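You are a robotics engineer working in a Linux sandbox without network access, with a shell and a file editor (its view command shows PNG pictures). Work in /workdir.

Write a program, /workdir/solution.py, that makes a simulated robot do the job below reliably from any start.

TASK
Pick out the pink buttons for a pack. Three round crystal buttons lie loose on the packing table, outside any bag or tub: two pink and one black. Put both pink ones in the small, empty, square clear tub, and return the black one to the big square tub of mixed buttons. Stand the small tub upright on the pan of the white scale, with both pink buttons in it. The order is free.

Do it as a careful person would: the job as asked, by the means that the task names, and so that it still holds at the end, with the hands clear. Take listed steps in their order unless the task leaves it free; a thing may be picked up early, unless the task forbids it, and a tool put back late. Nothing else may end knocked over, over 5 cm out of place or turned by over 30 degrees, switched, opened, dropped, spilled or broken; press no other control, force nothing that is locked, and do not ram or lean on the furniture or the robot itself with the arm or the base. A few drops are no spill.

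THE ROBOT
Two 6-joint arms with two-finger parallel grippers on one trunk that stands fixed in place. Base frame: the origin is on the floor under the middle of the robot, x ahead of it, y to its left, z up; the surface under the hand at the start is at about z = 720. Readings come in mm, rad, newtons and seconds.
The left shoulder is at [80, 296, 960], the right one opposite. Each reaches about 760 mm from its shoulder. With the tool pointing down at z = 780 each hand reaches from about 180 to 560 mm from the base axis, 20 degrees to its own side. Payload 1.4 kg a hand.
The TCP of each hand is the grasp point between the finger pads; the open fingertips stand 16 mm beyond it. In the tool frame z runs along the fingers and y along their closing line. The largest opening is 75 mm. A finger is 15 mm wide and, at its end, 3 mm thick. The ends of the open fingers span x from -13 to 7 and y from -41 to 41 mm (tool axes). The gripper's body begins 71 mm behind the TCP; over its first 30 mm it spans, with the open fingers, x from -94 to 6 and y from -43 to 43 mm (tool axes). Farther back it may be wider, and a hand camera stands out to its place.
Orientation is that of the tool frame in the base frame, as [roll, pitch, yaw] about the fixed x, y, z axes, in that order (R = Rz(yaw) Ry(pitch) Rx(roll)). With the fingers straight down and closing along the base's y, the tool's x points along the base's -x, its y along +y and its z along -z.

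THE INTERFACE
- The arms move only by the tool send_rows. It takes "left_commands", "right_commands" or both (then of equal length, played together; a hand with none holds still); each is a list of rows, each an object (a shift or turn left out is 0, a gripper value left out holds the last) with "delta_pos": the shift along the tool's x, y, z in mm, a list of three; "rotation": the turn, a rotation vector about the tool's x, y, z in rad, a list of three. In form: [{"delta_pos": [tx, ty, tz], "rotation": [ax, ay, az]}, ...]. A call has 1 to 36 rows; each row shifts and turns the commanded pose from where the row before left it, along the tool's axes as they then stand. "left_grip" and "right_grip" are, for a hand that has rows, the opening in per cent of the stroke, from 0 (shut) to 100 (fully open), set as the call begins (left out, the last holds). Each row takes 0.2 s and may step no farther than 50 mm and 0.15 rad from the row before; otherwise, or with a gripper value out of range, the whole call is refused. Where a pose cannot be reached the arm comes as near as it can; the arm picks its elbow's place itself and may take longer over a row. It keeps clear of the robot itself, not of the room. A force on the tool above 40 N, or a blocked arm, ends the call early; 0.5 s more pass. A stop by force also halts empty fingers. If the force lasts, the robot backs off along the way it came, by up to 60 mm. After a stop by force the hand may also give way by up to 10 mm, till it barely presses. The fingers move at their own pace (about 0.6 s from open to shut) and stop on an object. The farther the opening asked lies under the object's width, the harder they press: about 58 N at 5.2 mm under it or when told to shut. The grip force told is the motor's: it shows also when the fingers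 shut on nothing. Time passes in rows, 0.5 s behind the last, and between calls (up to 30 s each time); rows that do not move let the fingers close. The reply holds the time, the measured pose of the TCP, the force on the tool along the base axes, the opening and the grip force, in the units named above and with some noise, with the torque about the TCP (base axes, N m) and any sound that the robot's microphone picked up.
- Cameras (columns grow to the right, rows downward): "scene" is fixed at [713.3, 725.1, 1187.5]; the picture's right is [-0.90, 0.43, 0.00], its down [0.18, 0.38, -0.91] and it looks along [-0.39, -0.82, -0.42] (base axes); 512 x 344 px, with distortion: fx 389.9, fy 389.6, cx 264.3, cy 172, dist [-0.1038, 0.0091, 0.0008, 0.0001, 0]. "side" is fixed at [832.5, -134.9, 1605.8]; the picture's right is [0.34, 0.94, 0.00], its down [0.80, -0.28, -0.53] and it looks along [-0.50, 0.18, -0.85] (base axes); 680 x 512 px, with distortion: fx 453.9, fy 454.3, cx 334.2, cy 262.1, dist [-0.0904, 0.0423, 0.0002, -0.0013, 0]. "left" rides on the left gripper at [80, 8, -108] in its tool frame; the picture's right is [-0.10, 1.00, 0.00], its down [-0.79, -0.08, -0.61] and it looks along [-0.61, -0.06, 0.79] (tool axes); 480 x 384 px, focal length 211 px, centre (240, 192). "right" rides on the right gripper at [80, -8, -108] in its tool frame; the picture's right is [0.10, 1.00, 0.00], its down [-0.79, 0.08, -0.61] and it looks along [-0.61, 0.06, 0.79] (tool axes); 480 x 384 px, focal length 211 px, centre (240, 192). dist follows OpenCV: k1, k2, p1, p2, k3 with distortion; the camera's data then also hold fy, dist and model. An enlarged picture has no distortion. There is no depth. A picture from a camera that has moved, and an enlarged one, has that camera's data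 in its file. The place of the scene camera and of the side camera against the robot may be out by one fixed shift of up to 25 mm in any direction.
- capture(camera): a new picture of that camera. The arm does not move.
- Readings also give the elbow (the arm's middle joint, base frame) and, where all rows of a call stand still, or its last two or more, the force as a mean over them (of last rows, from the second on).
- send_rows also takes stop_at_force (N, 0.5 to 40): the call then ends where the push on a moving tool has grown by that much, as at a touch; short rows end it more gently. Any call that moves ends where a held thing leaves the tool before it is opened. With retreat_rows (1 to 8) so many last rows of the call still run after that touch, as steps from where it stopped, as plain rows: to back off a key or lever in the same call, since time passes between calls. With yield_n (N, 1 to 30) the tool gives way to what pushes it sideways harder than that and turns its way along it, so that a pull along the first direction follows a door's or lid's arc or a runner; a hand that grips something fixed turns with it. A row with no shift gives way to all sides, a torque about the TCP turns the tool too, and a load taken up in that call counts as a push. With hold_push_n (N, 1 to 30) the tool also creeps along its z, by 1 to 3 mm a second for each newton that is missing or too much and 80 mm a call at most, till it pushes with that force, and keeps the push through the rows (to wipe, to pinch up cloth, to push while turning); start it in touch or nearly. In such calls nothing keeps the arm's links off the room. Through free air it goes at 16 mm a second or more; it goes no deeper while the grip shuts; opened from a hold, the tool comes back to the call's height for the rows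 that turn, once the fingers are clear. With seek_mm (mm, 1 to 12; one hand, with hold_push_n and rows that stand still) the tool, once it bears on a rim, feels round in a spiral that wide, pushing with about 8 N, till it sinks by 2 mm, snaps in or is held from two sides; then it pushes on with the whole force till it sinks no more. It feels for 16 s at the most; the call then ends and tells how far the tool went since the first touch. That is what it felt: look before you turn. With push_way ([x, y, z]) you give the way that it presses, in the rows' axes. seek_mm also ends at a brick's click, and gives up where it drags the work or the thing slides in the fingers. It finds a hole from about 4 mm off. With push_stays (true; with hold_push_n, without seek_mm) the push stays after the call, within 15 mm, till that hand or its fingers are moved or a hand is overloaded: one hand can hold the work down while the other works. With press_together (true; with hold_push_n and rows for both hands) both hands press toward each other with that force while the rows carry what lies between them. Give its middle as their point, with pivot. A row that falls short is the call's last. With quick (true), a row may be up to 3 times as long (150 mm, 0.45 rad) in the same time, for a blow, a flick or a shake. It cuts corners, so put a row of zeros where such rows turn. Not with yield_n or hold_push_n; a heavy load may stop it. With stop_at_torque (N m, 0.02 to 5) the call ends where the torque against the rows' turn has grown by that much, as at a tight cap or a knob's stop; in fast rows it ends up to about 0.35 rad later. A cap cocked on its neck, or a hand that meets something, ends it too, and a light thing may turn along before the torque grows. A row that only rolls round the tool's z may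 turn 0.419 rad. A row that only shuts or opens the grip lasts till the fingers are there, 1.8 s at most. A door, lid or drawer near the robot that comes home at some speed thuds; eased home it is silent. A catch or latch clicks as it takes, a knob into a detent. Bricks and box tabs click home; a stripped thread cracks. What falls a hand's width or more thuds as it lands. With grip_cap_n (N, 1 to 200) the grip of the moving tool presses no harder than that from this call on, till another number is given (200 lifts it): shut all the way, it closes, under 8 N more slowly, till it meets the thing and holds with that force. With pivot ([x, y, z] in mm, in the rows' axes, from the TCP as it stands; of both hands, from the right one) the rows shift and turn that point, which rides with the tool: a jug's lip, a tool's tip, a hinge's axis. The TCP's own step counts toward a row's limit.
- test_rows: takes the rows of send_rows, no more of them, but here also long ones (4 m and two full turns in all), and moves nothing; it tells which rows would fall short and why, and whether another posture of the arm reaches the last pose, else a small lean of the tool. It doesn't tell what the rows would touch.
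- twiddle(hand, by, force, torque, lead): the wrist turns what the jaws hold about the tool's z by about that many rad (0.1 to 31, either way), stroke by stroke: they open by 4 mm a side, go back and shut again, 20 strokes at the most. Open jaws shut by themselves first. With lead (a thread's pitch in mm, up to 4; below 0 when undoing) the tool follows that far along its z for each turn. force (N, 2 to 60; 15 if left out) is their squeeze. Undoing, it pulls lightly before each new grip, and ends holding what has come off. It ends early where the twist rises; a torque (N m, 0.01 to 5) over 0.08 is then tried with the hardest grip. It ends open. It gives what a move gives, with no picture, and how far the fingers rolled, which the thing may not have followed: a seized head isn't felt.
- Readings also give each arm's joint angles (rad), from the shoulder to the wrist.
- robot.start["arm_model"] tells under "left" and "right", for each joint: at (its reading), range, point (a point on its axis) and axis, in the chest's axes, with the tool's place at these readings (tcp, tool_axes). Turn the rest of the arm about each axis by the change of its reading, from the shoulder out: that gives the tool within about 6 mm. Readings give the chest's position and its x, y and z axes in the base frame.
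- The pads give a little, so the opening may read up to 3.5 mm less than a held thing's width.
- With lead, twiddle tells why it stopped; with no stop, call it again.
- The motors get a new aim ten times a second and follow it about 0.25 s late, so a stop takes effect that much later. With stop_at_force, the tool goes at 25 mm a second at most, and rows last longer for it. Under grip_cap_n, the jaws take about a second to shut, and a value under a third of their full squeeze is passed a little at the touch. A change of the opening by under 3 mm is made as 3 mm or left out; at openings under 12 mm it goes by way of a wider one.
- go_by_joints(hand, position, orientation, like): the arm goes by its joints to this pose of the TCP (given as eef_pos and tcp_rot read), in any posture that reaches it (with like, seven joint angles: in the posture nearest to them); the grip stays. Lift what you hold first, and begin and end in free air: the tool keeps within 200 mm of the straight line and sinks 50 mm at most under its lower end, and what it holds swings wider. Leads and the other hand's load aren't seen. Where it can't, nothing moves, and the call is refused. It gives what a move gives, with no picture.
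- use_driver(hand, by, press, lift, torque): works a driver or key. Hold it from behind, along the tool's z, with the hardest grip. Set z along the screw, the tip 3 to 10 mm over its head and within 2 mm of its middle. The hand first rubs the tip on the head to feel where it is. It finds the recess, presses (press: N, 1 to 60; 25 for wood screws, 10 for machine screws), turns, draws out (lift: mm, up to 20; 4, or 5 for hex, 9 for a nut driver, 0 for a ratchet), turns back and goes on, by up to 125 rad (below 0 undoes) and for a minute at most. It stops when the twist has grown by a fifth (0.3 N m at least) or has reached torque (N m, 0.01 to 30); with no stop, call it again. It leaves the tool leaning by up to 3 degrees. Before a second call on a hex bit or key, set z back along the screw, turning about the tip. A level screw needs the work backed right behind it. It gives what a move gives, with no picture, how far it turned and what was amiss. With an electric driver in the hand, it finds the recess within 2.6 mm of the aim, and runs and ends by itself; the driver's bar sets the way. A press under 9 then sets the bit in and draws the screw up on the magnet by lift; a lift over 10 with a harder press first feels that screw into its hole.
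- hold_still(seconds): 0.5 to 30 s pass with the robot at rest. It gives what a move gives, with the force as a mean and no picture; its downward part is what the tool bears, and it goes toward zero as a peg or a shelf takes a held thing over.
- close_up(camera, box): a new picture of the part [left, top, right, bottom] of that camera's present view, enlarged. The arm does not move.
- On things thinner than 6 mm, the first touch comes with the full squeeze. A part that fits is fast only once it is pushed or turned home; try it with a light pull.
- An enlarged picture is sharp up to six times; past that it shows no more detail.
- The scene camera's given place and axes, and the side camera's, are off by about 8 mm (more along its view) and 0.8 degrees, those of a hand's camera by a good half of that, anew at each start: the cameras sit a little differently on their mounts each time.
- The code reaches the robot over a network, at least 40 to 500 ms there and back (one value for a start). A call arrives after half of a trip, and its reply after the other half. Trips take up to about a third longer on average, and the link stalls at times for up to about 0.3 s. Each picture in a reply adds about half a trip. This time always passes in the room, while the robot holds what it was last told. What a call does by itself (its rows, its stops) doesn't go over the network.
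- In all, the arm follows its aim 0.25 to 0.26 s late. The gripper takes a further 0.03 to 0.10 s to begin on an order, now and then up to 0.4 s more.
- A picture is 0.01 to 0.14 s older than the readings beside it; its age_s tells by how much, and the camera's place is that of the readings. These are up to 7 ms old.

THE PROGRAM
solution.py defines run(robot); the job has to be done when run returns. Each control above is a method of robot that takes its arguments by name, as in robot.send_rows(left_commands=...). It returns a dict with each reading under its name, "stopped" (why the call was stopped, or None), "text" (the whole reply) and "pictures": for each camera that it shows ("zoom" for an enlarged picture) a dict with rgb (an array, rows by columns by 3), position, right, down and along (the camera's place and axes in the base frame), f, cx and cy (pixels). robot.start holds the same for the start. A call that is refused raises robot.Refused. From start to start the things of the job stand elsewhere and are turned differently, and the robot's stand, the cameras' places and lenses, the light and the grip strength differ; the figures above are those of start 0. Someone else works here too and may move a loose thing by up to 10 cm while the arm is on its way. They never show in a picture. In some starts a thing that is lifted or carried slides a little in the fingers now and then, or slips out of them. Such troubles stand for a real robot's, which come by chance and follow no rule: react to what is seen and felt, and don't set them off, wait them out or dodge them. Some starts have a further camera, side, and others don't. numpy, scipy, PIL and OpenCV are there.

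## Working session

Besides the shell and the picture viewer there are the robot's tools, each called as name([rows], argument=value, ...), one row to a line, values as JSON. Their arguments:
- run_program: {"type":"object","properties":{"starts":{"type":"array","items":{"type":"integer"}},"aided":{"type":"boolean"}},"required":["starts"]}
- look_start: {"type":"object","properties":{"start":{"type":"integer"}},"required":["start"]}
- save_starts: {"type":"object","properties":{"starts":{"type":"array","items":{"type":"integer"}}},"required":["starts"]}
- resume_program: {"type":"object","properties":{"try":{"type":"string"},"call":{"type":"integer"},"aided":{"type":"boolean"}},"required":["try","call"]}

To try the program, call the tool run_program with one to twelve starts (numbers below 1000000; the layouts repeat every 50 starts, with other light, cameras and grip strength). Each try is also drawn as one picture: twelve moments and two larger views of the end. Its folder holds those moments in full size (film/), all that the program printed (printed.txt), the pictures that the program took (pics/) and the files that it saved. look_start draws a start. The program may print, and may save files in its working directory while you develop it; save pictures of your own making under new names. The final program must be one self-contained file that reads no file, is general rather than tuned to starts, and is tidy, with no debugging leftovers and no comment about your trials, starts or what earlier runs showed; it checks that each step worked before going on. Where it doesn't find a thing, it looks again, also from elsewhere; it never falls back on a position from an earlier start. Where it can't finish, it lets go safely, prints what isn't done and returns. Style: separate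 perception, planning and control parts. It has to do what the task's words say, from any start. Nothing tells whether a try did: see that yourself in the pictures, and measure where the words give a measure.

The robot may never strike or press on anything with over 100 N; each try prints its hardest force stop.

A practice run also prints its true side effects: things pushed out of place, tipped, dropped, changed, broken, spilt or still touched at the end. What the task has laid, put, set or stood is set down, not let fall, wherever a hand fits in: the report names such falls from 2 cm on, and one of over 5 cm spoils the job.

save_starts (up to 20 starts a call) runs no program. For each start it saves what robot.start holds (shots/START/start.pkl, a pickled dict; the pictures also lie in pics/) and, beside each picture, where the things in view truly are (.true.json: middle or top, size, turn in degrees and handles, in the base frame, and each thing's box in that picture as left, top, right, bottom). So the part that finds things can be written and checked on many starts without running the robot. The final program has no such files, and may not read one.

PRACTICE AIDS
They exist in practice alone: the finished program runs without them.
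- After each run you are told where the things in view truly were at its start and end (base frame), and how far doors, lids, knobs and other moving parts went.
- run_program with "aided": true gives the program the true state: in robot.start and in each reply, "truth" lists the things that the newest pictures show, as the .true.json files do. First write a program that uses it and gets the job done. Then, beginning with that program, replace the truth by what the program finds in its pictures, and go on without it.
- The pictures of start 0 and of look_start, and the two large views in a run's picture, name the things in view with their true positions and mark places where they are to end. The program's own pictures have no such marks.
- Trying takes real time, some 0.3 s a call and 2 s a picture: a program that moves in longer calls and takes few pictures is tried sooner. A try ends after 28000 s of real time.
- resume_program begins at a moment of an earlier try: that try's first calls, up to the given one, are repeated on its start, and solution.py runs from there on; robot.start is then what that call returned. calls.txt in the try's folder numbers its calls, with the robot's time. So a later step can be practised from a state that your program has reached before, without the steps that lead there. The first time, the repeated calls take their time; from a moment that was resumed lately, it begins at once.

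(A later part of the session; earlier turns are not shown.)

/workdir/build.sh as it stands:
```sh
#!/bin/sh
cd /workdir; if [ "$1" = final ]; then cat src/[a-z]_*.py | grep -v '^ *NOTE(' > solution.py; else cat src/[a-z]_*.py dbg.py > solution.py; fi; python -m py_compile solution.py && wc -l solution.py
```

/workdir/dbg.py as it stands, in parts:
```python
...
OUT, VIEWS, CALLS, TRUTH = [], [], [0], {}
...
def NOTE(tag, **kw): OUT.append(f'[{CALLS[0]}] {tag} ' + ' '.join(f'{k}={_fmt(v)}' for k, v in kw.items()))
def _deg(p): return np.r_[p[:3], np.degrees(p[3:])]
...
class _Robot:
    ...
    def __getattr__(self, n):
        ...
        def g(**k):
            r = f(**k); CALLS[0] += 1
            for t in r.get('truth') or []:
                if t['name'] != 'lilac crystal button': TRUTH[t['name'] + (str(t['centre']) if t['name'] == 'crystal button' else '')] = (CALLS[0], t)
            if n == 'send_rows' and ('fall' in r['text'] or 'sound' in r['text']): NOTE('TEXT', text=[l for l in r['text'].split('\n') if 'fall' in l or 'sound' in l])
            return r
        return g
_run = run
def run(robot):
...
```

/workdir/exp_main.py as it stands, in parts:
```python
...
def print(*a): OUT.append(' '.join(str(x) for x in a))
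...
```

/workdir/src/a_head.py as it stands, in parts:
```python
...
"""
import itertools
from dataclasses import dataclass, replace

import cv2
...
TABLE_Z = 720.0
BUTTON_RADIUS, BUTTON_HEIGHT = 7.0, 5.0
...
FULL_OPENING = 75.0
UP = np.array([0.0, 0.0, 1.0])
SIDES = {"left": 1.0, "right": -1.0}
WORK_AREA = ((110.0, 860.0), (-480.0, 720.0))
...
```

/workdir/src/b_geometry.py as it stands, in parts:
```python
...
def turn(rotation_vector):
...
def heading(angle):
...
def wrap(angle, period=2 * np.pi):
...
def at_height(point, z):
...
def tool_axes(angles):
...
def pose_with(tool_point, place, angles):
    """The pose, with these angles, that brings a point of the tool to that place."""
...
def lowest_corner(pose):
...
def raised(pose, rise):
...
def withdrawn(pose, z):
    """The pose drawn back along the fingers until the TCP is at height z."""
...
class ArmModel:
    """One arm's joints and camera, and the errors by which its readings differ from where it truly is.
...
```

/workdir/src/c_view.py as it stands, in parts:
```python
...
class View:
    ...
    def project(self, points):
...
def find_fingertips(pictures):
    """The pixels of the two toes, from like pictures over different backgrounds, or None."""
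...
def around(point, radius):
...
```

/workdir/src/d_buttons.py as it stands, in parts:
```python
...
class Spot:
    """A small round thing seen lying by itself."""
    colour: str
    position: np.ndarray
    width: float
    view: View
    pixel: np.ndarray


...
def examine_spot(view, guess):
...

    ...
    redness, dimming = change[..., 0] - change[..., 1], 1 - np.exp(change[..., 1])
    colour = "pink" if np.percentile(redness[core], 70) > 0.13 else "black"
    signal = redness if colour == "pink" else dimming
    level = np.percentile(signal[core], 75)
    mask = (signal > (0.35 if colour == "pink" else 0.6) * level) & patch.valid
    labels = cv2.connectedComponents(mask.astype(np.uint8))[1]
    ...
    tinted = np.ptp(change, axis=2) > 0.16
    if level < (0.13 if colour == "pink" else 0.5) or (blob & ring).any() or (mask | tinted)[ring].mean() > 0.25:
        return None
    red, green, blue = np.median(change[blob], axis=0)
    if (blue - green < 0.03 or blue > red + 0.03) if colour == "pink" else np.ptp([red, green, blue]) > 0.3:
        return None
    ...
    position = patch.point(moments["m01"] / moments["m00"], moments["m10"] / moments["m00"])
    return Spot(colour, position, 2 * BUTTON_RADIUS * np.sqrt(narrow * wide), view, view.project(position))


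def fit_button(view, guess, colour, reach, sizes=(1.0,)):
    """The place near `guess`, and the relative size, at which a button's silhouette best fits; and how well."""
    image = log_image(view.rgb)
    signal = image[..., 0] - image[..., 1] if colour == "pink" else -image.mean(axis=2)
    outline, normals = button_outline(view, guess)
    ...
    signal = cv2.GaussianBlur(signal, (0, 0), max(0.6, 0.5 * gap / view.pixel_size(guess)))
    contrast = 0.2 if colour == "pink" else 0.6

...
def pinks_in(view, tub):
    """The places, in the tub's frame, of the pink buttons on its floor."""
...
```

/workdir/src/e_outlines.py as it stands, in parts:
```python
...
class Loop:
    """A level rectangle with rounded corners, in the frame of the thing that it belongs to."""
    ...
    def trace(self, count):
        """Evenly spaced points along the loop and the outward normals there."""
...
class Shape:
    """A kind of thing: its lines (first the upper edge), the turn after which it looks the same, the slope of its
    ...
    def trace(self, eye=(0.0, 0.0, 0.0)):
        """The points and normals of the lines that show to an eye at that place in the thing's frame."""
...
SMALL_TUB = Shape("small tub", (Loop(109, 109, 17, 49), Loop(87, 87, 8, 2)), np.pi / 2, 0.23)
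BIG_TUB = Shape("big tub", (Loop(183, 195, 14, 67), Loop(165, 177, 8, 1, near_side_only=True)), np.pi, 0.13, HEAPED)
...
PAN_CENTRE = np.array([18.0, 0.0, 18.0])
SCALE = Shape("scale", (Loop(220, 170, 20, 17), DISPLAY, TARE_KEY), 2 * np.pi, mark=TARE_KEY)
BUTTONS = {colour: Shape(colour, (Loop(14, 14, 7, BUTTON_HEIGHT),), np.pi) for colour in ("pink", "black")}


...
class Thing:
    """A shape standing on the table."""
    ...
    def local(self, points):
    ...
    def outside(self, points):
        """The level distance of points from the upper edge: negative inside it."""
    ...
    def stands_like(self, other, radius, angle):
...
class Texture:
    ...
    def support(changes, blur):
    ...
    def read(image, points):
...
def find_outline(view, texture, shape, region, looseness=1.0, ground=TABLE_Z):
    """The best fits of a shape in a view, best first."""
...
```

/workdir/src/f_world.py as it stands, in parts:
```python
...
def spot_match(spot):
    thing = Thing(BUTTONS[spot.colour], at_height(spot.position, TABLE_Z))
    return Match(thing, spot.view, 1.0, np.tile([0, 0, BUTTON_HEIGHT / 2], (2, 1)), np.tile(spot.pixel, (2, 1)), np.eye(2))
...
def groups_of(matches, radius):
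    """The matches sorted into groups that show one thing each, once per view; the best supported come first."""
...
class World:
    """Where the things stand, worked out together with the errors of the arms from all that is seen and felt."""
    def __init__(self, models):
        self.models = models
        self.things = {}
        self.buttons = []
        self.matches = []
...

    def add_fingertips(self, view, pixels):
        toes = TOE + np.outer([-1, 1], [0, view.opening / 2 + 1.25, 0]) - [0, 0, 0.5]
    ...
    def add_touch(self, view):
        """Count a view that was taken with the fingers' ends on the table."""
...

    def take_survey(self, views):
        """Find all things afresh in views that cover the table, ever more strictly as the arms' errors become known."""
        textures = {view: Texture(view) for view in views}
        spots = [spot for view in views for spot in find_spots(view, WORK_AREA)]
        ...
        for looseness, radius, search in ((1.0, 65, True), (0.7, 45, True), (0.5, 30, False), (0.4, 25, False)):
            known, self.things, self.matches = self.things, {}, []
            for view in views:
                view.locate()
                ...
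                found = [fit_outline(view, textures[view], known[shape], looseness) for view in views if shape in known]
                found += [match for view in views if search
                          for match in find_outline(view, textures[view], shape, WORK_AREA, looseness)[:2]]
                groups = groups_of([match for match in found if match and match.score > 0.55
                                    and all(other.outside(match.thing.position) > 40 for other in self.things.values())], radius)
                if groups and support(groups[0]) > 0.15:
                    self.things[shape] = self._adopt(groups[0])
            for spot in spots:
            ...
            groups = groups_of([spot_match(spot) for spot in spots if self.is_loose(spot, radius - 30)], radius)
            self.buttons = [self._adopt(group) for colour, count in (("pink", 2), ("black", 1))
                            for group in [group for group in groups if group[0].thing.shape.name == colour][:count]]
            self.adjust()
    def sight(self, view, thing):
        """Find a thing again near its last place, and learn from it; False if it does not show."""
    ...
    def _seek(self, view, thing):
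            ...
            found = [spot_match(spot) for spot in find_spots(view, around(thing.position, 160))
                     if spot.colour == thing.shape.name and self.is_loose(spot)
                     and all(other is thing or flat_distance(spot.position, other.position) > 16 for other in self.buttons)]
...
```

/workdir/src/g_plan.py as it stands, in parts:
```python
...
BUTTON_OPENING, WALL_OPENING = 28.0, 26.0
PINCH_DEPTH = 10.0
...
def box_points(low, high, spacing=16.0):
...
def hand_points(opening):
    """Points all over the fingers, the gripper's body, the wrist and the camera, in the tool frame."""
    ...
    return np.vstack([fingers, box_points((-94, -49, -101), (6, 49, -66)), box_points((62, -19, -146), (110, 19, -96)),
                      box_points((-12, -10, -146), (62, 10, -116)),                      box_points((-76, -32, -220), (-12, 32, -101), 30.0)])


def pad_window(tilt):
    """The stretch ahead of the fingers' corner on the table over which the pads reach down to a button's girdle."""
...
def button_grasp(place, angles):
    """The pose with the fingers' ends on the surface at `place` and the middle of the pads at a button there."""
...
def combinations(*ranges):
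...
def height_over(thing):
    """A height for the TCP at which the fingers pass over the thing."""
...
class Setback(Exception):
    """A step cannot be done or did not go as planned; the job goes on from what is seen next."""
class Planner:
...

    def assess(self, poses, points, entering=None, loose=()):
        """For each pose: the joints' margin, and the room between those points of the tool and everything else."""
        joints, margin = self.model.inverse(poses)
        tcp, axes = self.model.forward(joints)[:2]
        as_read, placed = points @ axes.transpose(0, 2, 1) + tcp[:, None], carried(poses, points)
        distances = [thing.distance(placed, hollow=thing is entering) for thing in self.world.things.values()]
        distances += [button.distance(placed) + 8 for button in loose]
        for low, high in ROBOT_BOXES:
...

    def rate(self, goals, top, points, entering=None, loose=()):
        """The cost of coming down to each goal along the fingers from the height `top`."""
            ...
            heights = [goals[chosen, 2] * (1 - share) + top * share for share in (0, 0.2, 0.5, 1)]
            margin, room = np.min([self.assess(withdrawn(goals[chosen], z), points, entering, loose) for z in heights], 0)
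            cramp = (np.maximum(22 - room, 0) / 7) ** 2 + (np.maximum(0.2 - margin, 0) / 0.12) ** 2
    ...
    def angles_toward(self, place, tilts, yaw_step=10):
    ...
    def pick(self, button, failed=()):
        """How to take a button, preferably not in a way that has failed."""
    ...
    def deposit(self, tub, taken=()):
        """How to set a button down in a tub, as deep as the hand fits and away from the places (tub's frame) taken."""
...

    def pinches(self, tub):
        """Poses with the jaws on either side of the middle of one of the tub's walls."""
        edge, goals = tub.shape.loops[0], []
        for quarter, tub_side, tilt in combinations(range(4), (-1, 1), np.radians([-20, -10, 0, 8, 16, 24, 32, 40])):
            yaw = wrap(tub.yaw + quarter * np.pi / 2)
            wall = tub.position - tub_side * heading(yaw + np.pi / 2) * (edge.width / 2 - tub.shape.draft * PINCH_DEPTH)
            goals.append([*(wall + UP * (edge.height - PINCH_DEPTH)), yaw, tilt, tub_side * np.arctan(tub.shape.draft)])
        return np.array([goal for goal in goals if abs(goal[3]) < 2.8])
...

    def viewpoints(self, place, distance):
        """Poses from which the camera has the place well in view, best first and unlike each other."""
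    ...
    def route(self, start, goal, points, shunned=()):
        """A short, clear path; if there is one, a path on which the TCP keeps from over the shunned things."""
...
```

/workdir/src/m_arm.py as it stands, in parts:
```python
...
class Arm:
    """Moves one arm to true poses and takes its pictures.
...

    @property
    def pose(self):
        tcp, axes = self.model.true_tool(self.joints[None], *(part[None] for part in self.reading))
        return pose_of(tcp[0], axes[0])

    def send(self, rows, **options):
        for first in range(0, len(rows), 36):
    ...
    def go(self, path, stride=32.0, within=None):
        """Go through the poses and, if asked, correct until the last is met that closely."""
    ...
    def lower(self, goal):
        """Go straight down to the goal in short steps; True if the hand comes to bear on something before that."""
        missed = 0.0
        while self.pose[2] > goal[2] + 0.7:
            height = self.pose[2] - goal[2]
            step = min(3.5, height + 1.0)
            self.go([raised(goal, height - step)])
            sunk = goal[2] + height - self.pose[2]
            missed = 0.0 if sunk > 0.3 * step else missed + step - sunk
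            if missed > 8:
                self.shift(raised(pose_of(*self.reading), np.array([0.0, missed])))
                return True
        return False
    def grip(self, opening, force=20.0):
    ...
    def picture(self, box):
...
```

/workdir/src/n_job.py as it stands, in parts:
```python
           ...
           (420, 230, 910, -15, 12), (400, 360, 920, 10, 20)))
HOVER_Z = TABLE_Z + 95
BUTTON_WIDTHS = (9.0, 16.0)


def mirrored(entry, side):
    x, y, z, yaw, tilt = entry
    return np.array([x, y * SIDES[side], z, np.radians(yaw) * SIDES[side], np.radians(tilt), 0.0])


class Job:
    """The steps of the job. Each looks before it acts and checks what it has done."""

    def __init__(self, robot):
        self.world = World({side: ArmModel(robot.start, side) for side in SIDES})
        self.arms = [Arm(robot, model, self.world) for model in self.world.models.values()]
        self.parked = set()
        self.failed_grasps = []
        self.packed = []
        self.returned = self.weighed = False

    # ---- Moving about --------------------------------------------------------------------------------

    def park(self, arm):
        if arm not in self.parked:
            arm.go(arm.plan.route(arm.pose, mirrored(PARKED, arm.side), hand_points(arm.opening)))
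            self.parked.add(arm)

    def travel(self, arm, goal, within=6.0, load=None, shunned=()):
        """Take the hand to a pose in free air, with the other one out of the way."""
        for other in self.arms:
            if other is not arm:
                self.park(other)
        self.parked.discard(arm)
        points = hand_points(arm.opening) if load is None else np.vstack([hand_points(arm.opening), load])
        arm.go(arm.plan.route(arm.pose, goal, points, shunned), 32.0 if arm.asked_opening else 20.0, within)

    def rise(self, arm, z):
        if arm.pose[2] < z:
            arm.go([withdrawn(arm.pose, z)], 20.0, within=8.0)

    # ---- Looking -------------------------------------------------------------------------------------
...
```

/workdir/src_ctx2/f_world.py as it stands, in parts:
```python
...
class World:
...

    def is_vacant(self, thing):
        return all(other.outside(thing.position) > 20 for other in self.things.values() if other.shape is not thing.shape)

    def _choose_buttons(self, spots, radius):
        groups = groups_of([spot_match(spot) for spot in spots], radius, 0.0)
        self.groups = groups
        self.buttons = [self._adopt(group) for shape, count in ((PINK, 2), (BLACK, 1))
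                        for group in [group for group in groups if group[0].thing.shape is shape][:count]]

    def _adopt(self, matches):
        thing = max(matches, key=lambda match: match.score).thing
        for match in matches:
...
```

```bash
cd /workdir && cat t17.py truth.py dev.py sv.py t21.py; ls runs | tr '\n' ' '; ls shots | tr '\n' ' '
```

```text
from dev import *
from truth import things,start
from multiprocessing import Pool
import time
def world(s):
    st=start(s); T=things(s); M={h:ArmModel(st,h) for h in SIDES}; W=World(M)
    for sh in(SMALL_TUB,BIG_TUB): W.things[sh]=true_thing(T,sh)
    pan=[t for t in T if t['name']=='button scale pan'][0]; yaw=np.radians(pan['yaw']+90)
    W.things[SCALE]=Thing(SCALE,at_height(pan['top'],720)-18*heading(yaw),yaw)
    ob=[t for t in T if t['name']=='oblong tub']
    if ob: W.things[OBLONG_TUB]=Thing(OBLONG_TUB,at_height(ob[0]['centre'],720),np.radians(ob[0]['yaw']))
    W.buttons=[Thing(BUTTONS['pink'],at_height(b,720)) for b in sorted(loose(T),key=lambda b:b[1])]
    return W,{h:Planner(M[h],W) for h in SIDES}
def f(c,g,m): return f'{c:4.1f} {np.degrees(wrap(g[3]-m.bearing(g))):4.0f}{np.degrees(g[4]):4.0f}' if c<np.inf else '  --        '
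def one(s):
    W,P=world(s); o=f'{s:2d}'; t=time.time()
    for b in W.buttons:
        r={h:p.pick(b) for h,p in P.items()}; h=min(r,key=lambda h:r[h][0]); o+=f' |{h[0]}'+f(*r[h],P[h].model)
    o+=' ||'
    for h,p in P.items(): o+=' '+h[0]+f(*p.deposit(W.things[SMALL_TUB]),p.model)
    p=P['left']; o+=' B'+f(*p.deposit(W.things[BIG_TUB]),p.model)
    p=P['right']; tub=W.things[SMALL_TUB]; G=p.pinches(tub); c=p.rate(G,height_over(tub),hand_points(WALL_OPENING),tub)
    pan=W.things[SCALE].place([18,0,18]); best=min(((c[i]+p.stand(G[i],tub,[pan])[0]+abs(G[i,4])/.4,i) for i in np.flatnonzero(c<np.inf)),default=(np.inf,0))
    o+=' T'+f(best[0],G[best[1]],p.model)+f' {time.time()-t:.0f}s'
    return o
if __name__=='__main__':
  with Pool(2) as p:
    for o in p.imap(one,[int(a) for a in sys.argv[1:]] or range(40)): print(o)
import json, glob, pickle, numpy as np
def things(s):
    T={}
    for f in glob.glob(f'shots/{s}/pics/*.true.json'):
        for t in json.load(open(f))['things']:
            c=tuple(t.get('centre',t.get('top')))
            T[(t['name'],c)]=t
    return list(T.values())
def start(s): return pickle.load(open(f'shots/{s}/start.pkl','rb'))
import glob, pickle, sys, numpy as np
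np.set_printoptions(precision=1,suppress=True,linewidth=200)
exec(compile(''.join(open(f).read() for f in sorted(glob.glob('/workdir/src/[a-z]_*.py'))),'all','exec'))
def load(s,run='006'):
    st,log=pickle.load(open(f'/workdir/runs/{run}_start{s}/log.pkl','rb')); return st,log
def truth_of(T):
    D={(t['name'],tuple(t.get('centre',t.get('top')))):t for t in T}; return list(D.values())
def loose(T): return [at_height(t['centre'],BUTTON_Z) for t in truth_of(T) if t['name']=='crystal button' and t['foot_top_z'][1]==725]
def handview(l,pic):
    h,r=l[1],l[2]; v=View(pic); v.side=h; v.joints=np.array(r[h+'_joint angles'])[[0,1,3,4,5,6]]
    v.tcp=np.array(r[h+'_eef_pos']); v.tool=Rotation.from_euler('xyz',r[h+'_tcp_rot']).as_matrix(); v.opening=r[h+'_width']
    v.hide_gripper(v.tcp,v.tool,v.opening,.05); return v
STARTS=[57,22,1,13,4,32,26,19]
AREA=((130,800),(-430,520))

NAMES={'small tub':'small tub','big tub':'square tub','scale':'button scale'}
def true_thing(T,shape):
    t=[t for t in T if t['name']==NAMES[shape.name]]
    return Thing(shape,at_height(t[0]['centre'],TABLE_Z),np.radians(t[0]['yaw']+(90 if shape is SCALE else 0))) if t else None
def draw(im,v,thing,col=(0,255,255)):
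    for p in v.project(thing.place(thing.shape.trace()[0])): cv2.circle(im,(int(round(p[0])),int(round(p[1]))),1,col,-1)
S7=[1,2,5,7,11,14,22,23,29,33,36,38]
def surveyed(s,run='007'):
    st,log=load(s,run); M={h:ArmModel(st,h) for h in SIDES}; W=World(M); V=[]
    for h in SIDES:
        Z=[l for l in log if l[0]==h and len(l[3])==3]; px=find_fingertips([l[3][2] for l in Z])
        if px is not None: W.add_fingertips(HandView(Z[0][3][2],M[h],Z[0][1],Z[0][2]),px)
        else: print('no tips',s,h)
    V=[HandView(stitch(*l[3][:2]),M[l[0]],l[1],l[2]) for l in log]
    T=truth_of(st['truth']+sum([l[4] for l in log],[]))
    return W,V,T
"""sv.py run start views... : show logged views with the believed things drawn in"""
from dev import *
from grid import grid
def logged(run,s):
    st,L=pickle.load(open(f'runs/{int(run):03d}_start{s}/views.pkl','rb')); return st,L
def mkview(st,l,errors=None):
    m=ArmModel(st,l['side']); m.errors=l['errors'] if errors is None else errors; return HandView(l['picture'],m,l['joints'],l['opening'])
SH={s.name:s for s in(SMALL_TUB,BIG_TUB,SCALE,OBLONG_TUB)}
if __name__=='__main__':
    st,L=logged(*sys.argv[1:3]); ims=[];lab=[]
    for k in map(int,sys.argv[3:]):
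        l=L[k]; v=mkview(st,l); im=v.rgb[...,::-1].copy()
        for n,(p,y) in l['things'].items(): draw(im,v,Thing(SH[n],p,y))
        for n,p in l['buttons']: q=v.project(p+2.5*UP); cv2.circle(im,(int(q[0]),int(q[1])),14,(0,255,0),1)
        if im.shape[1]<900: im=np.hstack([im,np.zeros_like(im)]) if any(L[int(j)]['picture']['rgb'].shape[1]>900 for j in sys.argv[3:]) else im
        ims.append(im); lab.append(f"{k} {l['side']} call {l['call']} "+str(np.r_[v.tcp,np.degrees(pose_of(v.tcp,v.tool)[3:])].round()))
    wide=ims[0].shape[1]>900
    grid(ims,2 if wide else 3,'v/a.png',size=(720,288) if wide else (480,384),labels=lab)
from sv import *
from scipy.optimize import minimize
import dataclasses
def fit6(v,th):
    t=Texture(v); model,normals=th.shape.trace()
    def pts(c): return (th.place(model)-th.position-UP*40)@turn(c[3:]/100).T+th.position+UP*40+c[:3]
    def cost(c,L):
        P=pts(c); px=v.project(P); tg=v.project(P+np.cross(UP,normals)@turn(UP*th.yaw).T)-px; ac=tg[:,::-1]*[1,-1]/np.linalg.norm(tg,axis=1,keepdims=True)
        s=map_coordinates(L,px.T[::-1],order=1)*((ac@[1,-1j])**2); return -np.maximum(s.real,0).mean()
    best=[]
    rs=np.random.RandomState(0)
    for k in range(12):
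        c=rs.randn(6)*[2,2,2,6,6,2]
        for b in(4,2,1):
            L=cv2.GaussianBlur(t.lines.real,(0,0),b)+1j*cv2.GaussianBlur(t.lines.imag,(0,0),b)
            r=minimize(cost,c,args=(L,),method='Nelder-Mead',options=dict(initial_simplex=np.vstack([c,c+np.eye(6)*b]),maxiter=400)); c=r.x
        best.append((r.fun,c))
    return min(best,key=lambda a:a[0])
for s in(0,2,36,33):
    st,L=logged(12,s); n=len(L); o=f'{s}'
    th=Thing(SMALL_TUB,*L[n-6]['things']['small tub'])
    for k in(n-6,n-5):
        v=mkview(st,L[k]); f,c=fit6(v,th); p=pose_of(v.tcp,v.tool); R=turn(UP*p[3])
        o+=f' | {f:.2f} shift {c[:3]@R} roll/pitch/yaw {np.degrees(c[3:]/100)@R} tool {np.degrees(p[4:])}'
    print(o)
003_start0 004_start0 004_start3 004_start6 005_start0 005_start2 006_start1 006_start13 006_start19 006_start22 006_start26 006_start32 006_start4 006_start57 007_start1 007_start11 007_start14 007_start2 007_start22 007_start23 007_start29 007_start33 007_start36 007_start38 007_start5 007_start7 008_start14 009_start14 010_start14 010_start22 010_start36 011_start0 011_start2 012_start0 012_start2 012_start33 012_start36 0 1 10 11 12 13 14 15 16 17 18 19 2 20 21 22 23 24 25 26 27 28 29 3 30 31 32 33 34 35 36 37 38 39 4 5 6 7 8 9 
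```

View /workdir/start0/pics/000_side.png

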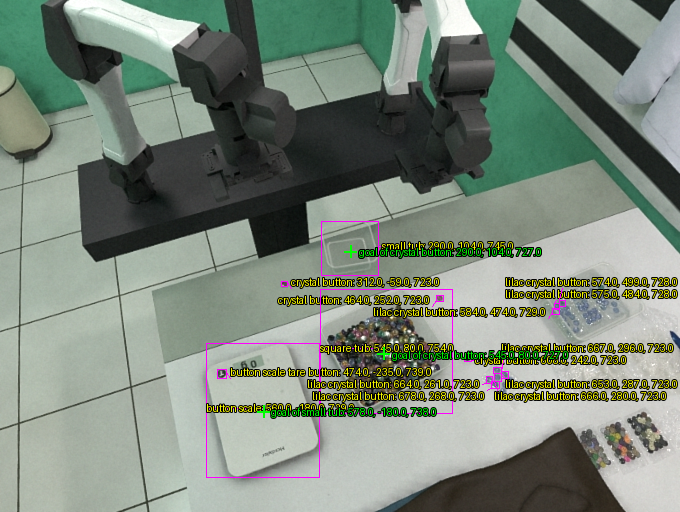

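```bash
cd /workdir && python - <<'E'
import re
s=open('src/g_plan.py').read()
s=s.replace("""        for quarter, tub_side, tilt in combinations(range(4), (-1, 1), np.radians([-20, -10, 0, 8, 16, 24, 32, 40])):""","""        for quarter, tub_side, tilt in combinations(range(4), (-1, 1), np.radians([-20, -10, 0, 8, 16, 24, 32, 40])):""")
s=s.replace("yaw, tilt, tub_side * np.arctan(tub.shape.draft)])","yaw, tilt, 0.0])")
s=s.replace("""box_points((-12, -10, -146), (62, 10, -116)),                      box_points""","""box_points((-12, -10, -146), (62, 10, -116)),
                      box_points""")
open('src/g_plan.py','w').write(s)
E
cat > t23.py <<'E'
from t17 import *
def one(s):
    W,P=world(s); o=f'{s:2d} '
    for sh in (SMALL_TUB,BIG_TUB,SCALE): o+=f'{W.things[sh].position[:2].round()} '
    o+=' '.join(str(b.position[:2].round()) for b in W.buttons)
    o=re.sub(r'\.| +(?=\])|(?<=\[) +','',o); o=re.sub(' +',' ',o)
    o+=' | picks '+' '.join(''.join(h[0] if p.pick(b)[0]<np.inf else '-' for h,p in P.items()) for b in W.buttons)
    o+=' | small '+''.join(h[0] if p.deposit(W.things[SMALL_TUB])[0]<np.inf else '-' for h,p in P.items())
    o+=' big '+''.join(h[0] if p.deposit(W.things[BIG_TUB])[0]<np.inf else '-' for h,p in P.items())
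    return o
import re
if __name__=='__main__':
  with Pool(2) as p:
    for o in p.imap(one,range(40)): print(o)
E
time python t23.py
```

```text
 0 [290 104] [545 80] [560 -180] [312 -59] [608 242] [464 252] | picks lr l- l- | small lr big lr
 1 [221 141] [495 94] [460 -130] [232 19] [466 227] [569 281] | picks lr l- l- | small lr big lr
 2 [273 132] [613 64] [510 -180] [403 -29] [390 339] [567 340] | picks lr l- l- | small lr big lr
 3 [263 38] [591 -6] [510 -230] [263 -75] [419 118] [502 237] | picks lr lr l- | small lr big lr
 4 [353 32] [566 27] [510 -180] [277 -163] [547 155] [477 176] | picks lr l- lr | small lr big lr
 5 [327 192] [637 116] [560 -130] [423 -164] [512 308] [382 366] | picks lr l- l- | small lr big lr
 6 [347 8] [586 35] [510 -230] [251 -211] [416 241] [552 314] | picks lr lr l- | small lr big lr
 7 [405 3] [618 66] [510 -230] [321 -116] [425 135] [572 230] | picks lr lr l- | small lr big lr
 8 [363 148] [614 45] [510 -180] [213 -19] [488 216] [371 253] | picks lr l- l- | small lr big lr
 9 [208 172] [528 58] [460 -180] [366 -8] [352 204] [409 212] | picks lr lr lr | small lr big lr
10 [232 158] [601 90] [510 -130] [225 3] [388 259] [677 261] | picks lr lr l- | small lr big lr
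11 [358 -57] [586 39] [560 -230] [360 -208] [614 190] [574 341] | picks lr l- l- | small lr big lr
12 [314 42] [649 65] [560 -180] [326 -148] [535 337] [488 411] | picks lr l- l- | small lr big lr
13 [286 121] [650 37] [560 -180] [453 19] [576 174] [513 201] | picks lr l- l- | small lr big lr
14 [247 -1] [570 -47] [510 -280] [375 -161] [558 196] [509 241] | picks lr l- l- | small lr big lr
15 [249 158] [512 88] [510 -130] [349 39] [550 227] [408 319] | picks lr l- l- | small lr big lr
16 [346 131] [612 -8] [510 -230] [332 -49] [505 266] [562 323] | picks lr l- l- | small lr big lr
17 [372 99] [567 96] [510 -180] [343 -35] [400 269] [549 349] | picks lr lr l- | small lr big lr
18 [234 89] [631 104] [510 -180] [240 -73] [492 166] [518 318] | picks lr lr l- | small lr big lr
19 [342 -53] [566 -65] [610 -280] [337 -182] [552 100] [662 286] | picks lr lr l- | small lr big lr
20 [264 42] [507 43] [460 -180] [297 -118] [389 253] [401 367] | picks lr lr l- | small lr big lr
21 [242 206] [522 139] [460 -130] [225 -97] [343 332] [484 359] | picks lr l- l- | small lr big lr
22 [499 -18] [713 -13] [610 -280] [322 -126] [590 232] [673 273] | picks lr l- l- | small lr big lr
23 [377 177] [572 124] [510 -130] [404 38] [439 325] [483 348] | picks lr l- l- | small lr big lr
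24 [273 28] [591 5] [560 -230] [274 -187] [575 164] [500 210] | picks lr l- l- | small lr big lr
25 [379 34] [586 52] [510 -180] [285 -172] [674 201] [350 252] | picks lr l- lr | small lr big lr
26 [361 127] [574 4] [510 -280] [241 -281] [550 222] [590 247] | picks lr l- l- | small lr big lr
27 [388 142] [633 155] [560 -130] [277 -18] [512 199] [449 241] | picks lr l- l- | small lr big lr
28 [226 59] [506 7] [460 -230] [264 -237] [344 141] [506 266] | picks lr lr l- | small lr big lr
29 [317 133] [558 52] [510 -230] [380 -109] [564 280] [494 305] | picks lr l- l- | small lr big lr
30 [327 96] [562 57] [460 -180] [309 -127] [349 233] [279 277] | picks lr lr lr | small lr big lr
31 [335 170] [625 64] [510 -180] [347 -89] [479 157] [510 355] | picks lr lr l- | small lr big lr
32 [279 71] [589 87] [460 -180] [176 -103] [295 205] [398 215] | picks lr lr lr | small lr big lr
33 [217 163] [550 69] [460 -180] [201 -122] [524 200] [579 223] | picks lr l- l- | small lr big lr
34 [293 131] [565 42] [460 -180] [373 -40] [540 199] [296 348] | picks lr l- l- | small lr big lr
35 [377 116] [661 30] [560 -180] [489 -4] [607 247] [525 329] | picks lr l- l- | small lr big lr
36 [328 79] [656 69] [560 -180] [407 -60] [679 216] [501 304] | picks lr l- l- | small lr big lr
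37 [355 50] [650 -58] [610 -280] [298 -147] [650 138] [488 171] | picks lr l- lr | small lr big lr
38 [304 104] [517 133] [560 -130] [415 -14] [589 370] [474 387] | picks lr l- l- | small lr big lr
39 [255 146] [492 81] [510 -180] [308 -22] [583 348] [443 353] | picks lr l- l- | small lr big lr
real	1m42.514s
user	3m13.093s
sys	0m6.945s
```

```bash
cd /workdir && cp -r src src_ctx3 && python - <<'E'
def sub(f, pairs):
    s=open(f).read()
    for a,b in pairs:
        assert s.count(a)==1,(f,a,s.count(a))
        s=s.replace(a,b)
    open(f,'w').write(s)

sub('src/e_outlines.py',[('''BUTTONS = {colour: Shape(colour, (Loop(14, 14, 7, BUTTON_HEIGHT),), np.pi) for colour in ("pink", "black")}
''','''PINK, BLACK = (Shape(f"{colour} button", (Loop(14, 14, 7, BUTTON_HEIGHT),), np.pi) for colour in ("pink", "black"))
''')])

sub('src/d_buttons.py',[
('''    colour: str
    position: np.ndarray
    width: float
''','''    shape: "Shape"
    position: np.ndarray
'''),
('''    colour = "pink" if np.percentile(redness[core], 70) > 0.13 else "black"
    signal = redness if colour == "pink" else dimming
''','''    pink = np.percentile(redness[core], 70) > 0.13
    signal = redness if pink else dimming
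'''),
('''(0.35 if colour == "pink" else 0.6)''','''(0.35 if pink else 0.6)'''),
('''(0.13 if colour == "pink" else 0.5)''','''(0.13 if pink else 0.5)'''),
('''blue > red + 0.03) if colour == "pink" else''','''blue > red + 0.03) if pink else'''),
('''    return Spot(colour, position, 2 * BUTTON_RADIUS * np.sqrt(narrow * wide), view, view.project(position))''',
 '''    return Spot(PINK if pink else BLACK, position, view, view.project(position))'''),
('''def fit_button(view, guess, colour, reach, sizes=(1.0,)):''','''def fit_button(view, guess, shape, reach, sizes=(1.0,)):'''),
('''image[..., 1] if colour == "pink" else -image''','''image[..., 1] if shape is PINK else -image'''),
('''0.2 if colour == "pink" else 0.6''','''0.2 if shape is PINK else 0.6'''),
])

sub('src/f_world.py',[
('''Thing(BUTTONS[spot.colour], at''','''Thing(spot.shape, at'''),
('''    def add_fingertips(self''','''    def get(self, shape):
        return next((thing for thing in [*self.things.values(), *self.buttons] if thing.shape is shape), None)

    def forget(self, thing):
        self.things = {shape: other for shape, other in self.things.items() if other is not thing}
        self.buttons = [other for other in self.buttons if other is not thing]

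    def add_fingertips(self'''),
('''    def take_survey(self, views):
        """Find all things afresh in views that cover the table, ever more strictly as the arms' errors become known."""
''','''    def is_vacant(self, thing):
        """Whether the thing could stand there: clear of the others, or on the scale."""
        return all((other.outside(thing.position) < 40) == (shape is SCALE and thing.position[2] > TABLE_Z)
                   for shape, other in self.things.items())

    def take_survey(self, views, wanted):
        """Find all things afresh in views that cover the table, ever more strictly as the arms' errors become known.

        `wanted` tells how many loose buttons of each kind there should be.
        """
'''),
('''        self.things = {}
        for looseness, radius, search in''','''        self.things, earlier = {}, [match for match in self.matches if match.view not in views]
        for looseness, radius, search in'''),
('''self.things, {}, []
''','''self.things, {}, list(earlier)
'''),
('''                found += [match for view in views if search
                          for match in find_outline(view, textures[view], shape, WORK_AREA, looseness)[:2]]
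                groups = groups_of([match for match in found if match and match.score > 0.55
                                    and all(other.outside(match.thing.position) > 40 for other in self.things.values())], radius)
                if groups and support(groups[0]) > 0.15:
''','''                grounds = [(WORK_AREA, TABLE_Z)]
                if shape is SMALL_TUB and SCALE in self.things:
                    grounds.append((around(self.things[SCALE].position, 190), TABLE_Z + PAN_CENTRE[2]))
                for view, (region, ground) in itertools.product(views if search else (), grounds):
                    fits = find_outline(view, textures[view], shape, region, looseness, ground)
                    found += [match for match in fits if self.is_vacant(match.thing)][:2]
                groups = groups_of([match for match in found if match and match.score > 0.53], radius)
                if groups and len(groups[0]) > 1 and support(groups[0]) > 0.15:
'''),
('''for colour, count in (("pink", 2), ("black", 1))
                            for group in [group for group in groups if group[0].thing.shape.name == colour][:count]]''',
'''for shape, count in wanted.items()
                            for group in [group for group in groups if group[0].thing.shape is shape][:count]]'''),
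('''if spot.colour == thing.shape.name and''','''if spot.shape is thing.shape and'''),
])

s=open('src/g_plan.py').read()
a=s.index('    def pinches(self, tub):'); b=s.index('    def viewpoints(')
s=s[:a]+'''    def pinch(self, tub, place):
        """How to take the tub by the middle of a wall, so that it can then be stood on that place."""
        edge, goals = tub.shape.loops[0], []
        for quarter, side, tilt in combinations(range(4), (-1, 1), np.radians([-20, -10, 0, 8, 16, 24, 32, 40])):
            yaw = wrap(tub.yaw + quarter * np.pi / 2)
            wall = tub.position + side * heading(yaw + np.pi / 2) * (edge.width / 2 - tub.shape.draft * PINCH_DEPTH)
            goals.append([*(wall + UP * (edge.height - PINCH_DEPTH)), yaw, tilt, 0.0])
        goals = np.array([goal for goal in goals if abs(goal[3]) < 2.8])
        cost = self.rate(goals, height_over(tub), hand_points(WALL_OPENING), entering=tub) + np.abs(goals[:, 4]) / 0.4
        for index in np.flatnonzero(cost < np.inf):
            cost[index] += self.stand(goals[index], tub, place)[0]
        return cost.min(), goals[cost.argmin()]

    def stand(self, pinch, tub, place):
        """How to stand the tub, held in that pinch, on the place."""
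        foot = (tub.position - pinch[:3]) @ tool_axes(pinch[3:])
        goals = pose_with(foot, place, self.angles_toward(place, [0.0]) + [0, pinch[4], pinch[5]])
        cost = self.rate(goals, goals[0, 2] + 50, hand_points(WALL_OPENING)[::2], held=tub)
        return cost.min(), goals[cost.argmin()]

'''+s[b:]
open('src/g_plan.py','w').write(s)
sub('src/g_plan.py',[
('''    def assess(self, poses, points, entering=None, loose=()):
        """For each pose: the joints' margin, and the room between those points of the tool and everything else."""
''','''    def assess(self, poses, points, entering=None, held=None, loose=()):
        """For each pose: the joints' margin, and the room between those points of the tool and everything else.

        Of a tub that the hand is `entering` only the walls count, a `held` thing does not count at all, and the
        `loose` buttons count as well.
        """
'''),
('''hollow=thing is entering) for thing in self.world.things.values()]''','''hollow=thing is entering)
                     for thing in self.world.things.values() if thing is not held]'''),
('''    def rate(self, goals, top, points, entering=None, loose=()):''','''    def rate(self, goals, top, points, **setting):'''),
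('''points, entering, loose) for z''','''points, **setting) for z'''),
])

sub('src/m_arm.py',[
('''    def send(self, rows''','''    @property
    def holds(self):
        """Whether the jaws are shut on something."""
        return self.asked_opening == 0 and self.opening > 0.8

    def send(self, rows'''),
('''        """Go straight down to the goal in short steps; True if the hand comes to bear on something before that."""
        missed = 0.0
''','''        """Go straight down to the goal in short steps; True if the hand comes to bear on something before that.

        It bears when it stops following; joints that have yet to get going are given longer.
        """
        missed, patience = 0.0, 20.0
'''),
('''            missed = 0.0 if sunk > 0.3 * step else missed + step - sunk
            if missed > 8:
''','''            missed = 0.0 if sunk > 0.3 * step else missed + step - sunk
            patience = 8.0 if sunk > 0.6 * step else patience
            if missed > patience:
'''),
])

s=open('src/n_job.py').read()
a=s.index('HOVER_Z = ')
s=s[:a]+'''HOVER_Z = TABLE_Z + 95
PAN_TOLERANCE = 20.0
TRIES_PER_STEP = 10


def mirrored(entry, side):
    x, y, z, yaw, tilt = entry
    return np.array([x, y * SIDES[side], z, np.radians(yaw) * SIDES[side], np.radians(tilt), 0.0])


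class Job:
    """The steps of the job. Each looks before it acts and checks what it has done."""

    def __init__(self, robot):
        self.world = World({side: ArmModel(robot.start, side) for side in SIDES})
        self.arms = [Arm(robot, model, self.world) for model in self.world.models.values()]
        self.parked = set()
        self.failed_grasps = []
        self.packed = []
        self.returned = False

    # ---- Moving about --------------------------------------------------------------------------------

    def park(self, arm):
        if arm not in self.parked:
            arm.go(arm.plan.route(arm.pose, mirrored(PARKED, arm.side), hand_points(arm.opening)))
            self.parked.add(arm)

    def travel(self, arm, goal, within=6.0, load=np.zeros((0, 3)), shunned=()):
        """Take the hand, and the points of its load, to a pose in free air, with the other hand out of the way."""
        for other in self.arms:
            if other is not arm:
                self.park(other)
        self.parked.discard(arm)
        path = arm.plan.route(arm.pose, goal, np.vstack([hand_points(arm.opening), load]), shunned)
        arm.go(path, 20.0 if arm.holds else 32.0, within)

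    def rise(self, arm, z):
        if arm.pose[2] < z:
            arm.go([withdrawn(arm.pose, z)], 20.0, within=8.0)

    def release(self, arm):
        """Set down whatever the hand holds on what lies below it, and draw the hand up."""
        if arm.holds:
            arm.lower(raised(arm.pose, TABLE_Z - 18 - lowest_corner(arm.pose)[2]))
        arm.grip(arm.asked_opening or BUTTON_OPENING)
        self.rise(arm, HOVER_Z + 15)

    # ---- Looking -------------------------------------------------------------------------------------

    def sweep(self, entries):
        """Views of the table from both hands. The first few also show where each hand's fingers end."""
        views = []
        for arm in self.arms:
            arm.grip(FULL_OPENING)
            toes = []
            for entry in entries:
                self.travel(arm, mirrored(entry, arm.side), within=None)
                views.append(arm.look())
                if arm.side not in self.world.fingertips:
                    toes.append(arm.picture((160, 110, 320, 238)))
                    pixels = find_fingertips(toes) if len(toes) > 2 else None
                    if pixels is not None:
                        self.world.add_fingertips(arm.view(toes[-1]), pixels)
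        return views

    def survey(self):
        """Look over the whole table, and once more from elsewhere if something does not show."""
        views, wanted = [], {PINK: max(2 - len(self.packed), 0), BLACK: int(not self.returned)}
        for entries in SWEEPS:
            views += self.sweep(entries)
            self.world.take_survey(views, wanted)
            if len(self.world.buttons) == sum(wanted.values()) and all(map(self.world.get, (SMALL_TUB, BIG_TUB, SCALE))):
                return

    def find(self, *shapes):
        """A thing of each of these shapes, after a survey if one is not known."""
        if not all(map(self.world.get, shapes)):
            self.survey()
        for shape in shapes:
            if not self.world.get(shape):
                raise Setback(f"no {shape.name} is to be seen")
        return [self.world.get(shape) for shape in shapes]

    def views_of(self, arm, thing):
        """Look at a thing from above, from one side after another, and yield the views that show it."""
        shown = False
        for distance in np.array([240, 320]) + 0.6 * thing.shape.loops[0].length:
            for pose in arm.plan.viewpoints(thing.position, distance)[:2]:
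                self.travel(arm, pose, within=None)
                view = arm.look()
                if self.world.sight(view, thing):
                    shown = True
                    yield view
        if not shown:
            self.world.forget(thing)
            raise Setback(f"the {thing.shape.name} is not where it was")

    def inspect(self, arm, thing):
        next(self.views_of(arm, thing))

    def count_packed(self, arm, tub, expected):
        """Count the pink buttons in the small tub, from more sides if fewer show than expected."""
        self.packed = []
        for view in self.views_of(arm, tub):
            self.packed = max(self.packed, pinks_in(view, tub), key=len)
            NOTE('packed', view=view.number, places=np.array(self.packed))
            if len(self.packed) >= expected:
                return

    def come_over(self, arm, thing, choose, top, shunned=()):
        """Bring the hand over the goal that `choose` gives for the thing, until a look shows the thing still there."""
        for _ in range(4):
            cost, goal = choose()
            if cost == np.inf:
                raise Setback(f"the {arm.side} hand cannot get at the {thing.shape.name}")
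            self.travel(arm, withdrawn(goal, top), shunned=shunned)
            before = replace(thing)
            if not self.world.sight(arm.look_past_fingers(), thing):
                self.inspect(arm, thing)
            elif thing.stands_like(before, 20, 0.15):
                return np.r_[thing.place(before.local(goal[:3])), goal[3] + thing.yaw - before.yaw, goal[4:]]
        raise Setback(f"the {thing.shape.name} does not show from near by")

    # ---- Buttons -------------------------------------------------------------------------------------

    def straddle(self, arm, button, angles):
        """Feel for the table beside the button, and correct until a picture shows the button between the pads."""
        place, floor = button.position, np.inf
        arm.go([raised(button_grasp(place, angles), 28)], 20.0)
        for _ in range(6):
            arm.lower(button_grasp(at_height(place, TABLE_Z - 18), angles))
            pose, view = arm.pose, arm.look_at_toes()
            corner = lowest_corner(pose)
            floor = min(floor, corner[2])
            guess = at_height(corner, floor + BUTTON_HEIGHT / 2) + 3 * heading(pose[3])
            place, size, score = fit_button(view, guess, button.shape, 16.0, (0.9, 1.0, 1.1))
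            ahead, aside, _ = (place - corner) @ turn(UP * pose[3])
            near, far = pad_window(pose[4])
            NOTE('straddle', view=view.number, corner=corner - button.position, floor=floor, ahead=ahead, aside=aside, window=(near, far), size=size, score=score, angles=np.degrees(pose[3:] - angles), tilt=np.degrees(pose[4]))
            if score < 0.45:
                raise Setback(f"the {button.shape.name} does not show between the fingers")
            if abs(ahead - (near + far) / 2) < max(0.3 * (far - near), 2.2) and abs(aside) < 4 and corner[2] < floor + 1.5:
                return view
            if abs(aside) > 6:
                arm.go([raised(pose, 10)], within=4.0)
            arm.go([button_grasp(at_height(place, floor + 10 * (abs(aside) > 6)), angles)], within=1.5)
        raise Setback(f"the fingers do not settle beside the {button.shape.name}")

    def pick(self, arm, button):
        arm.grip(BUTTON_OPENING)
        self.inspect(arm, button)
        goal = self.come_over(arm, button, lambda: arm.plan.pick(button, self.failed_grasps), HOVER_Z)
        self.failed_grasps.append(goal)
        view = self.straddle(arm, button, goal[3:])
        arm.grip(0.0)
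        if not 3 < arm.opening < 2 * BUTTON_RADIUS + 2:
            raise Setback(f"the fingers missed the {button.shape.name}")
        self.world.add_touch(view)
        arm.go([raised(arm.pose, 12)], 10.0)
        self.rise(arm, HOVER_Z)
        if not arm.holds:
            raise Setback(f"the {button.shape.name} has left the fingers")
        self.failed_grasps.pop()
        self.world.forget(button)

    def set_down(self, arm, tub, taken):
        """Lower the held button into a tub until the hand bears, and let go."""
        others = [thing for thing in self.world.things.values() if thing is not tub]
        goal = self.come_over(arm, tub, lambda: arm.plan.deposit(tub, taken), height_over(tub), others)
        arm.go([withdrawn(goal, height_over(tub))], within=3.0)
        arm.go([withdrawn(goal, goal[2] + 22)], 15.0)
        arm.lower(raised(goal, -14))
        NOTE('set_down', corner=tub.local(lowest_corner(arm.pose)), opening=arm.opening)
        arm.grip(BUTTON_OPENING - 4)

    def bring(self, button, tub, taken=()):
        """Take a button to a tub, or else back. Gives the arm, and the button at the place where it left the fingers."""
        arm = min(self.arms, key=lambda arm: arm.plan.pick(button, self.failed_grasps)[0])
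        self.pick(arm, button)
        above_source = arm.pose
        try:
            self.set_down(arm, tub, taken)
        except Setback as setback:
            report(setback)
            if arm.holds:
                self.rise(arm, height_over(tub))
                self.travel(arm, above_source)
                arm.go([withdrawn(arm.pose, TABLE_Z + 40)], 15.0)
        left = Thing(button.shape, at_height(lowest_corner(arm.pose), TABLE_Z))
        self.release(arm)
        return arm, left

    def pack_pink(self):
        if self.world.get(SMALL_TUB) and not self.world.get(PINK):
            self.count_packed(self.arms[0], self.world.get(SMALL_TUB), 2)
            if len(self.packed) >= 2:
                return
        button, tub = self.find(PINK, SMALL_TUB)
        expected = min(len(self.packed) + 1, 2)
        arm, left = self.bring(button, tub, self.packed)
        self.world.buttons.append(left)
        self.count_packed(arm, tub, expected)
        if len(self.packed) < expected:
            raise Setback("the pink button does not show in the small tub")
        self.world.forget(left)

    def return_black(self):
        button, tub = self.find(BLACK, BIG_TUB)
        arm, left = self.bring(button, tub)
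        self.world.buttons.append(left)
        self.inspect(arm, tub)
        if tub.outside(left.position) > -12:
            raise Setback("the black button has not arrived in the big tub")
        self.world.forget(left)
        self.returned = True

    # ---- The small tub -------------------------------------------------------------------------------

    def on_pan(self):
        tub, scale = self.world.get(SMALL_TUB), self.world.get(SCALE)
        return bool(tub and scale) and np.abs(scale.local(tub.position) - PAN_CENTRE).max() < PAN_TOLERANCE * 0.85

    def weigh(self):
        tub, scale = self.find(SMALL_TUB, SCALE)
        arm = min(self.arms, key=lambda arm: arm.plan.pinch(tub, scale.place(PAN_CENTRE))[0])
        arm.grip(WALL_OPENING)
        self.inspect(arm, scale)
        self.inspect(arm, tub)
        pan = scale.place(PAN_CENTRE)
        pinch = self.come_over(arm, tub, lambda: arm.plan.pinch(tub, pan), height_over(tub))
        arm.go([withdrawn(pinch, height_over(tub))], within=2.5)
        arm.go([pinch], 12.0, within=3.0)
        NOTE('pinch', view=arm.look_past_fingers().number, off=_deg(arm.pose - pinch), pinch=_deg(pinch))
        arm.grip(0.0, 15.0)
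        if not arm.holds:
            raise Setback("the fingers missed the small tub's wall")
        NOTE('pinched', view=arm.look_past_fingers().number)
        pinch = np.r_[arm.pose[:3], pinch[3:]]
        load = (tub.place(tub.shape.trace()[0]) - pinch[:3]) @ tool_axes(pinch[3:])
        goal = arm.plan.stand(pinch, tub, pan)[1]
        self.world.forget(tub)
        arm.go([raised(pinch, pan[2] + 24 - tub.position[2])], 10.0, within=5.0)
        NOTE('lifted', opening=arm.opening, view=arm.look_past_fingers().number)
        self.travel(arm, raised(goal, 26), 4.0, load)
        NOTE('carried', opening=arm.opening, view=arm.look_past_fingers().number)
        arm.lower(raised(goal, -30))
        NOTE('stood', off=_deg(arm.pose - goal), view=arm.look_past_fingers().number)
        tub = Thing(SMALL_TUB, at_height(pan, pan[2] if arm.pose[2] > goal[2] - 12 else TABLE_Z), tub.yaw + goal[3] - pinch[3])
        arm.grip(WALL_OPENING)
        self.rise(arm, height_over(tub))
        self.world.things[SMALL_TUB] = tub
        self.count_packed(arm, tub, len(self.packed))
        self.inspect(arm, scale)
        NOTE('weighed', at=scale.local(tub.position) - PAN_CENTRE)
        if not self.on_pan():
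            raise Setback("the small tub is not well on the pan")

    # ---- The whole job -------------------------------------------------------------------------------

    def open_steps(self):
        """The steps still to be done, in order, each with what is amiss until it is."""
        steps = ((len(self.packed) < 2 or self.world.get(PINK), self.pack_pink, "a pink button is not in the small tub"),
                 (not self.returned, self.return_black, "the black button is not in the big tub"),
                 (not self.on_pan(), self.weigh, "the small tub is not on the pan of the scale"))
        return {step: amiss for is_open, step, amiss in steps if is_open}

    def attempt(self, action, *arguments):
        """Run an action; True if it went through without a setback."""
        try:
            action(*arguments)
        except Setback as setback:
            report(setback)
            return False
        return True

    def clear_hands(self):
        for arm in self.arms:
            any(self.attempt(self.release, arm) for _ in range(3))

    def work(self):
        """Try the first open step again and again, and the next when it is done or has used up its tries."""
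        tries = Counter()
        while step := next((step for step in self.open_steps() if tries[step] < TRIES_PER_STEP), None):
            tries[step] += 1
            if not self.attempt(step):
                self.clear_hands()


def report(setback):
    print(f"Setback: {setback}.")


def run(robot):
    job = Job(robot)
    try:
        job.work()
    finally:
        job.clear_hands()
        for arm in job.arms:
            job.attempt(job.park, arm)
    amiss = job.open_steps().values()
    print(f"Not done: {'; '.join(amiss)}." if amiss else "Done.")
'''
open('src/n_job.py','w').write(s)
sub('src/a_head.py',[('import itertools\n','import itertools\nfrom collections import Counter\n')])
E
sed -i "s/BUTTONS\['pink'\]/PINK/" t17.py; ./build.sh
```

```text
1504 solution.py
```

```bash
cd /workdir && python - <<'E'
s=open('dbg.py').read()
s=s.replace("""            for t in r.get('truth') or []:
""","""            for t in r.get('truth') or []:
                if t['name'] in ('small tub', 'square tub', 'button scale', 'oblong tub') and t['name'] in TRUTH:
                    o = TRUTH[t['name']]
                    if np.linalg.norm(np.subtract(o[1]['centre'], t['centre'])) > 6: NOTE('MOVED', name=t['name'], since=o[0], was=o[1]['centre'], now=t['centre'], yaw=(o[1]['yaw'], t['yaw']))
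                if t['name'] == 'crystal button' and t['name'] + str(t['centre']) not in TRUTH and t['foot_top_z'][1] == 725: NOTE('TRUEBUTTON', at=t['centre'])
""")
open('dbg.py','w').write(s)
E
./build.sh
```

```text
1508 solution.py
```

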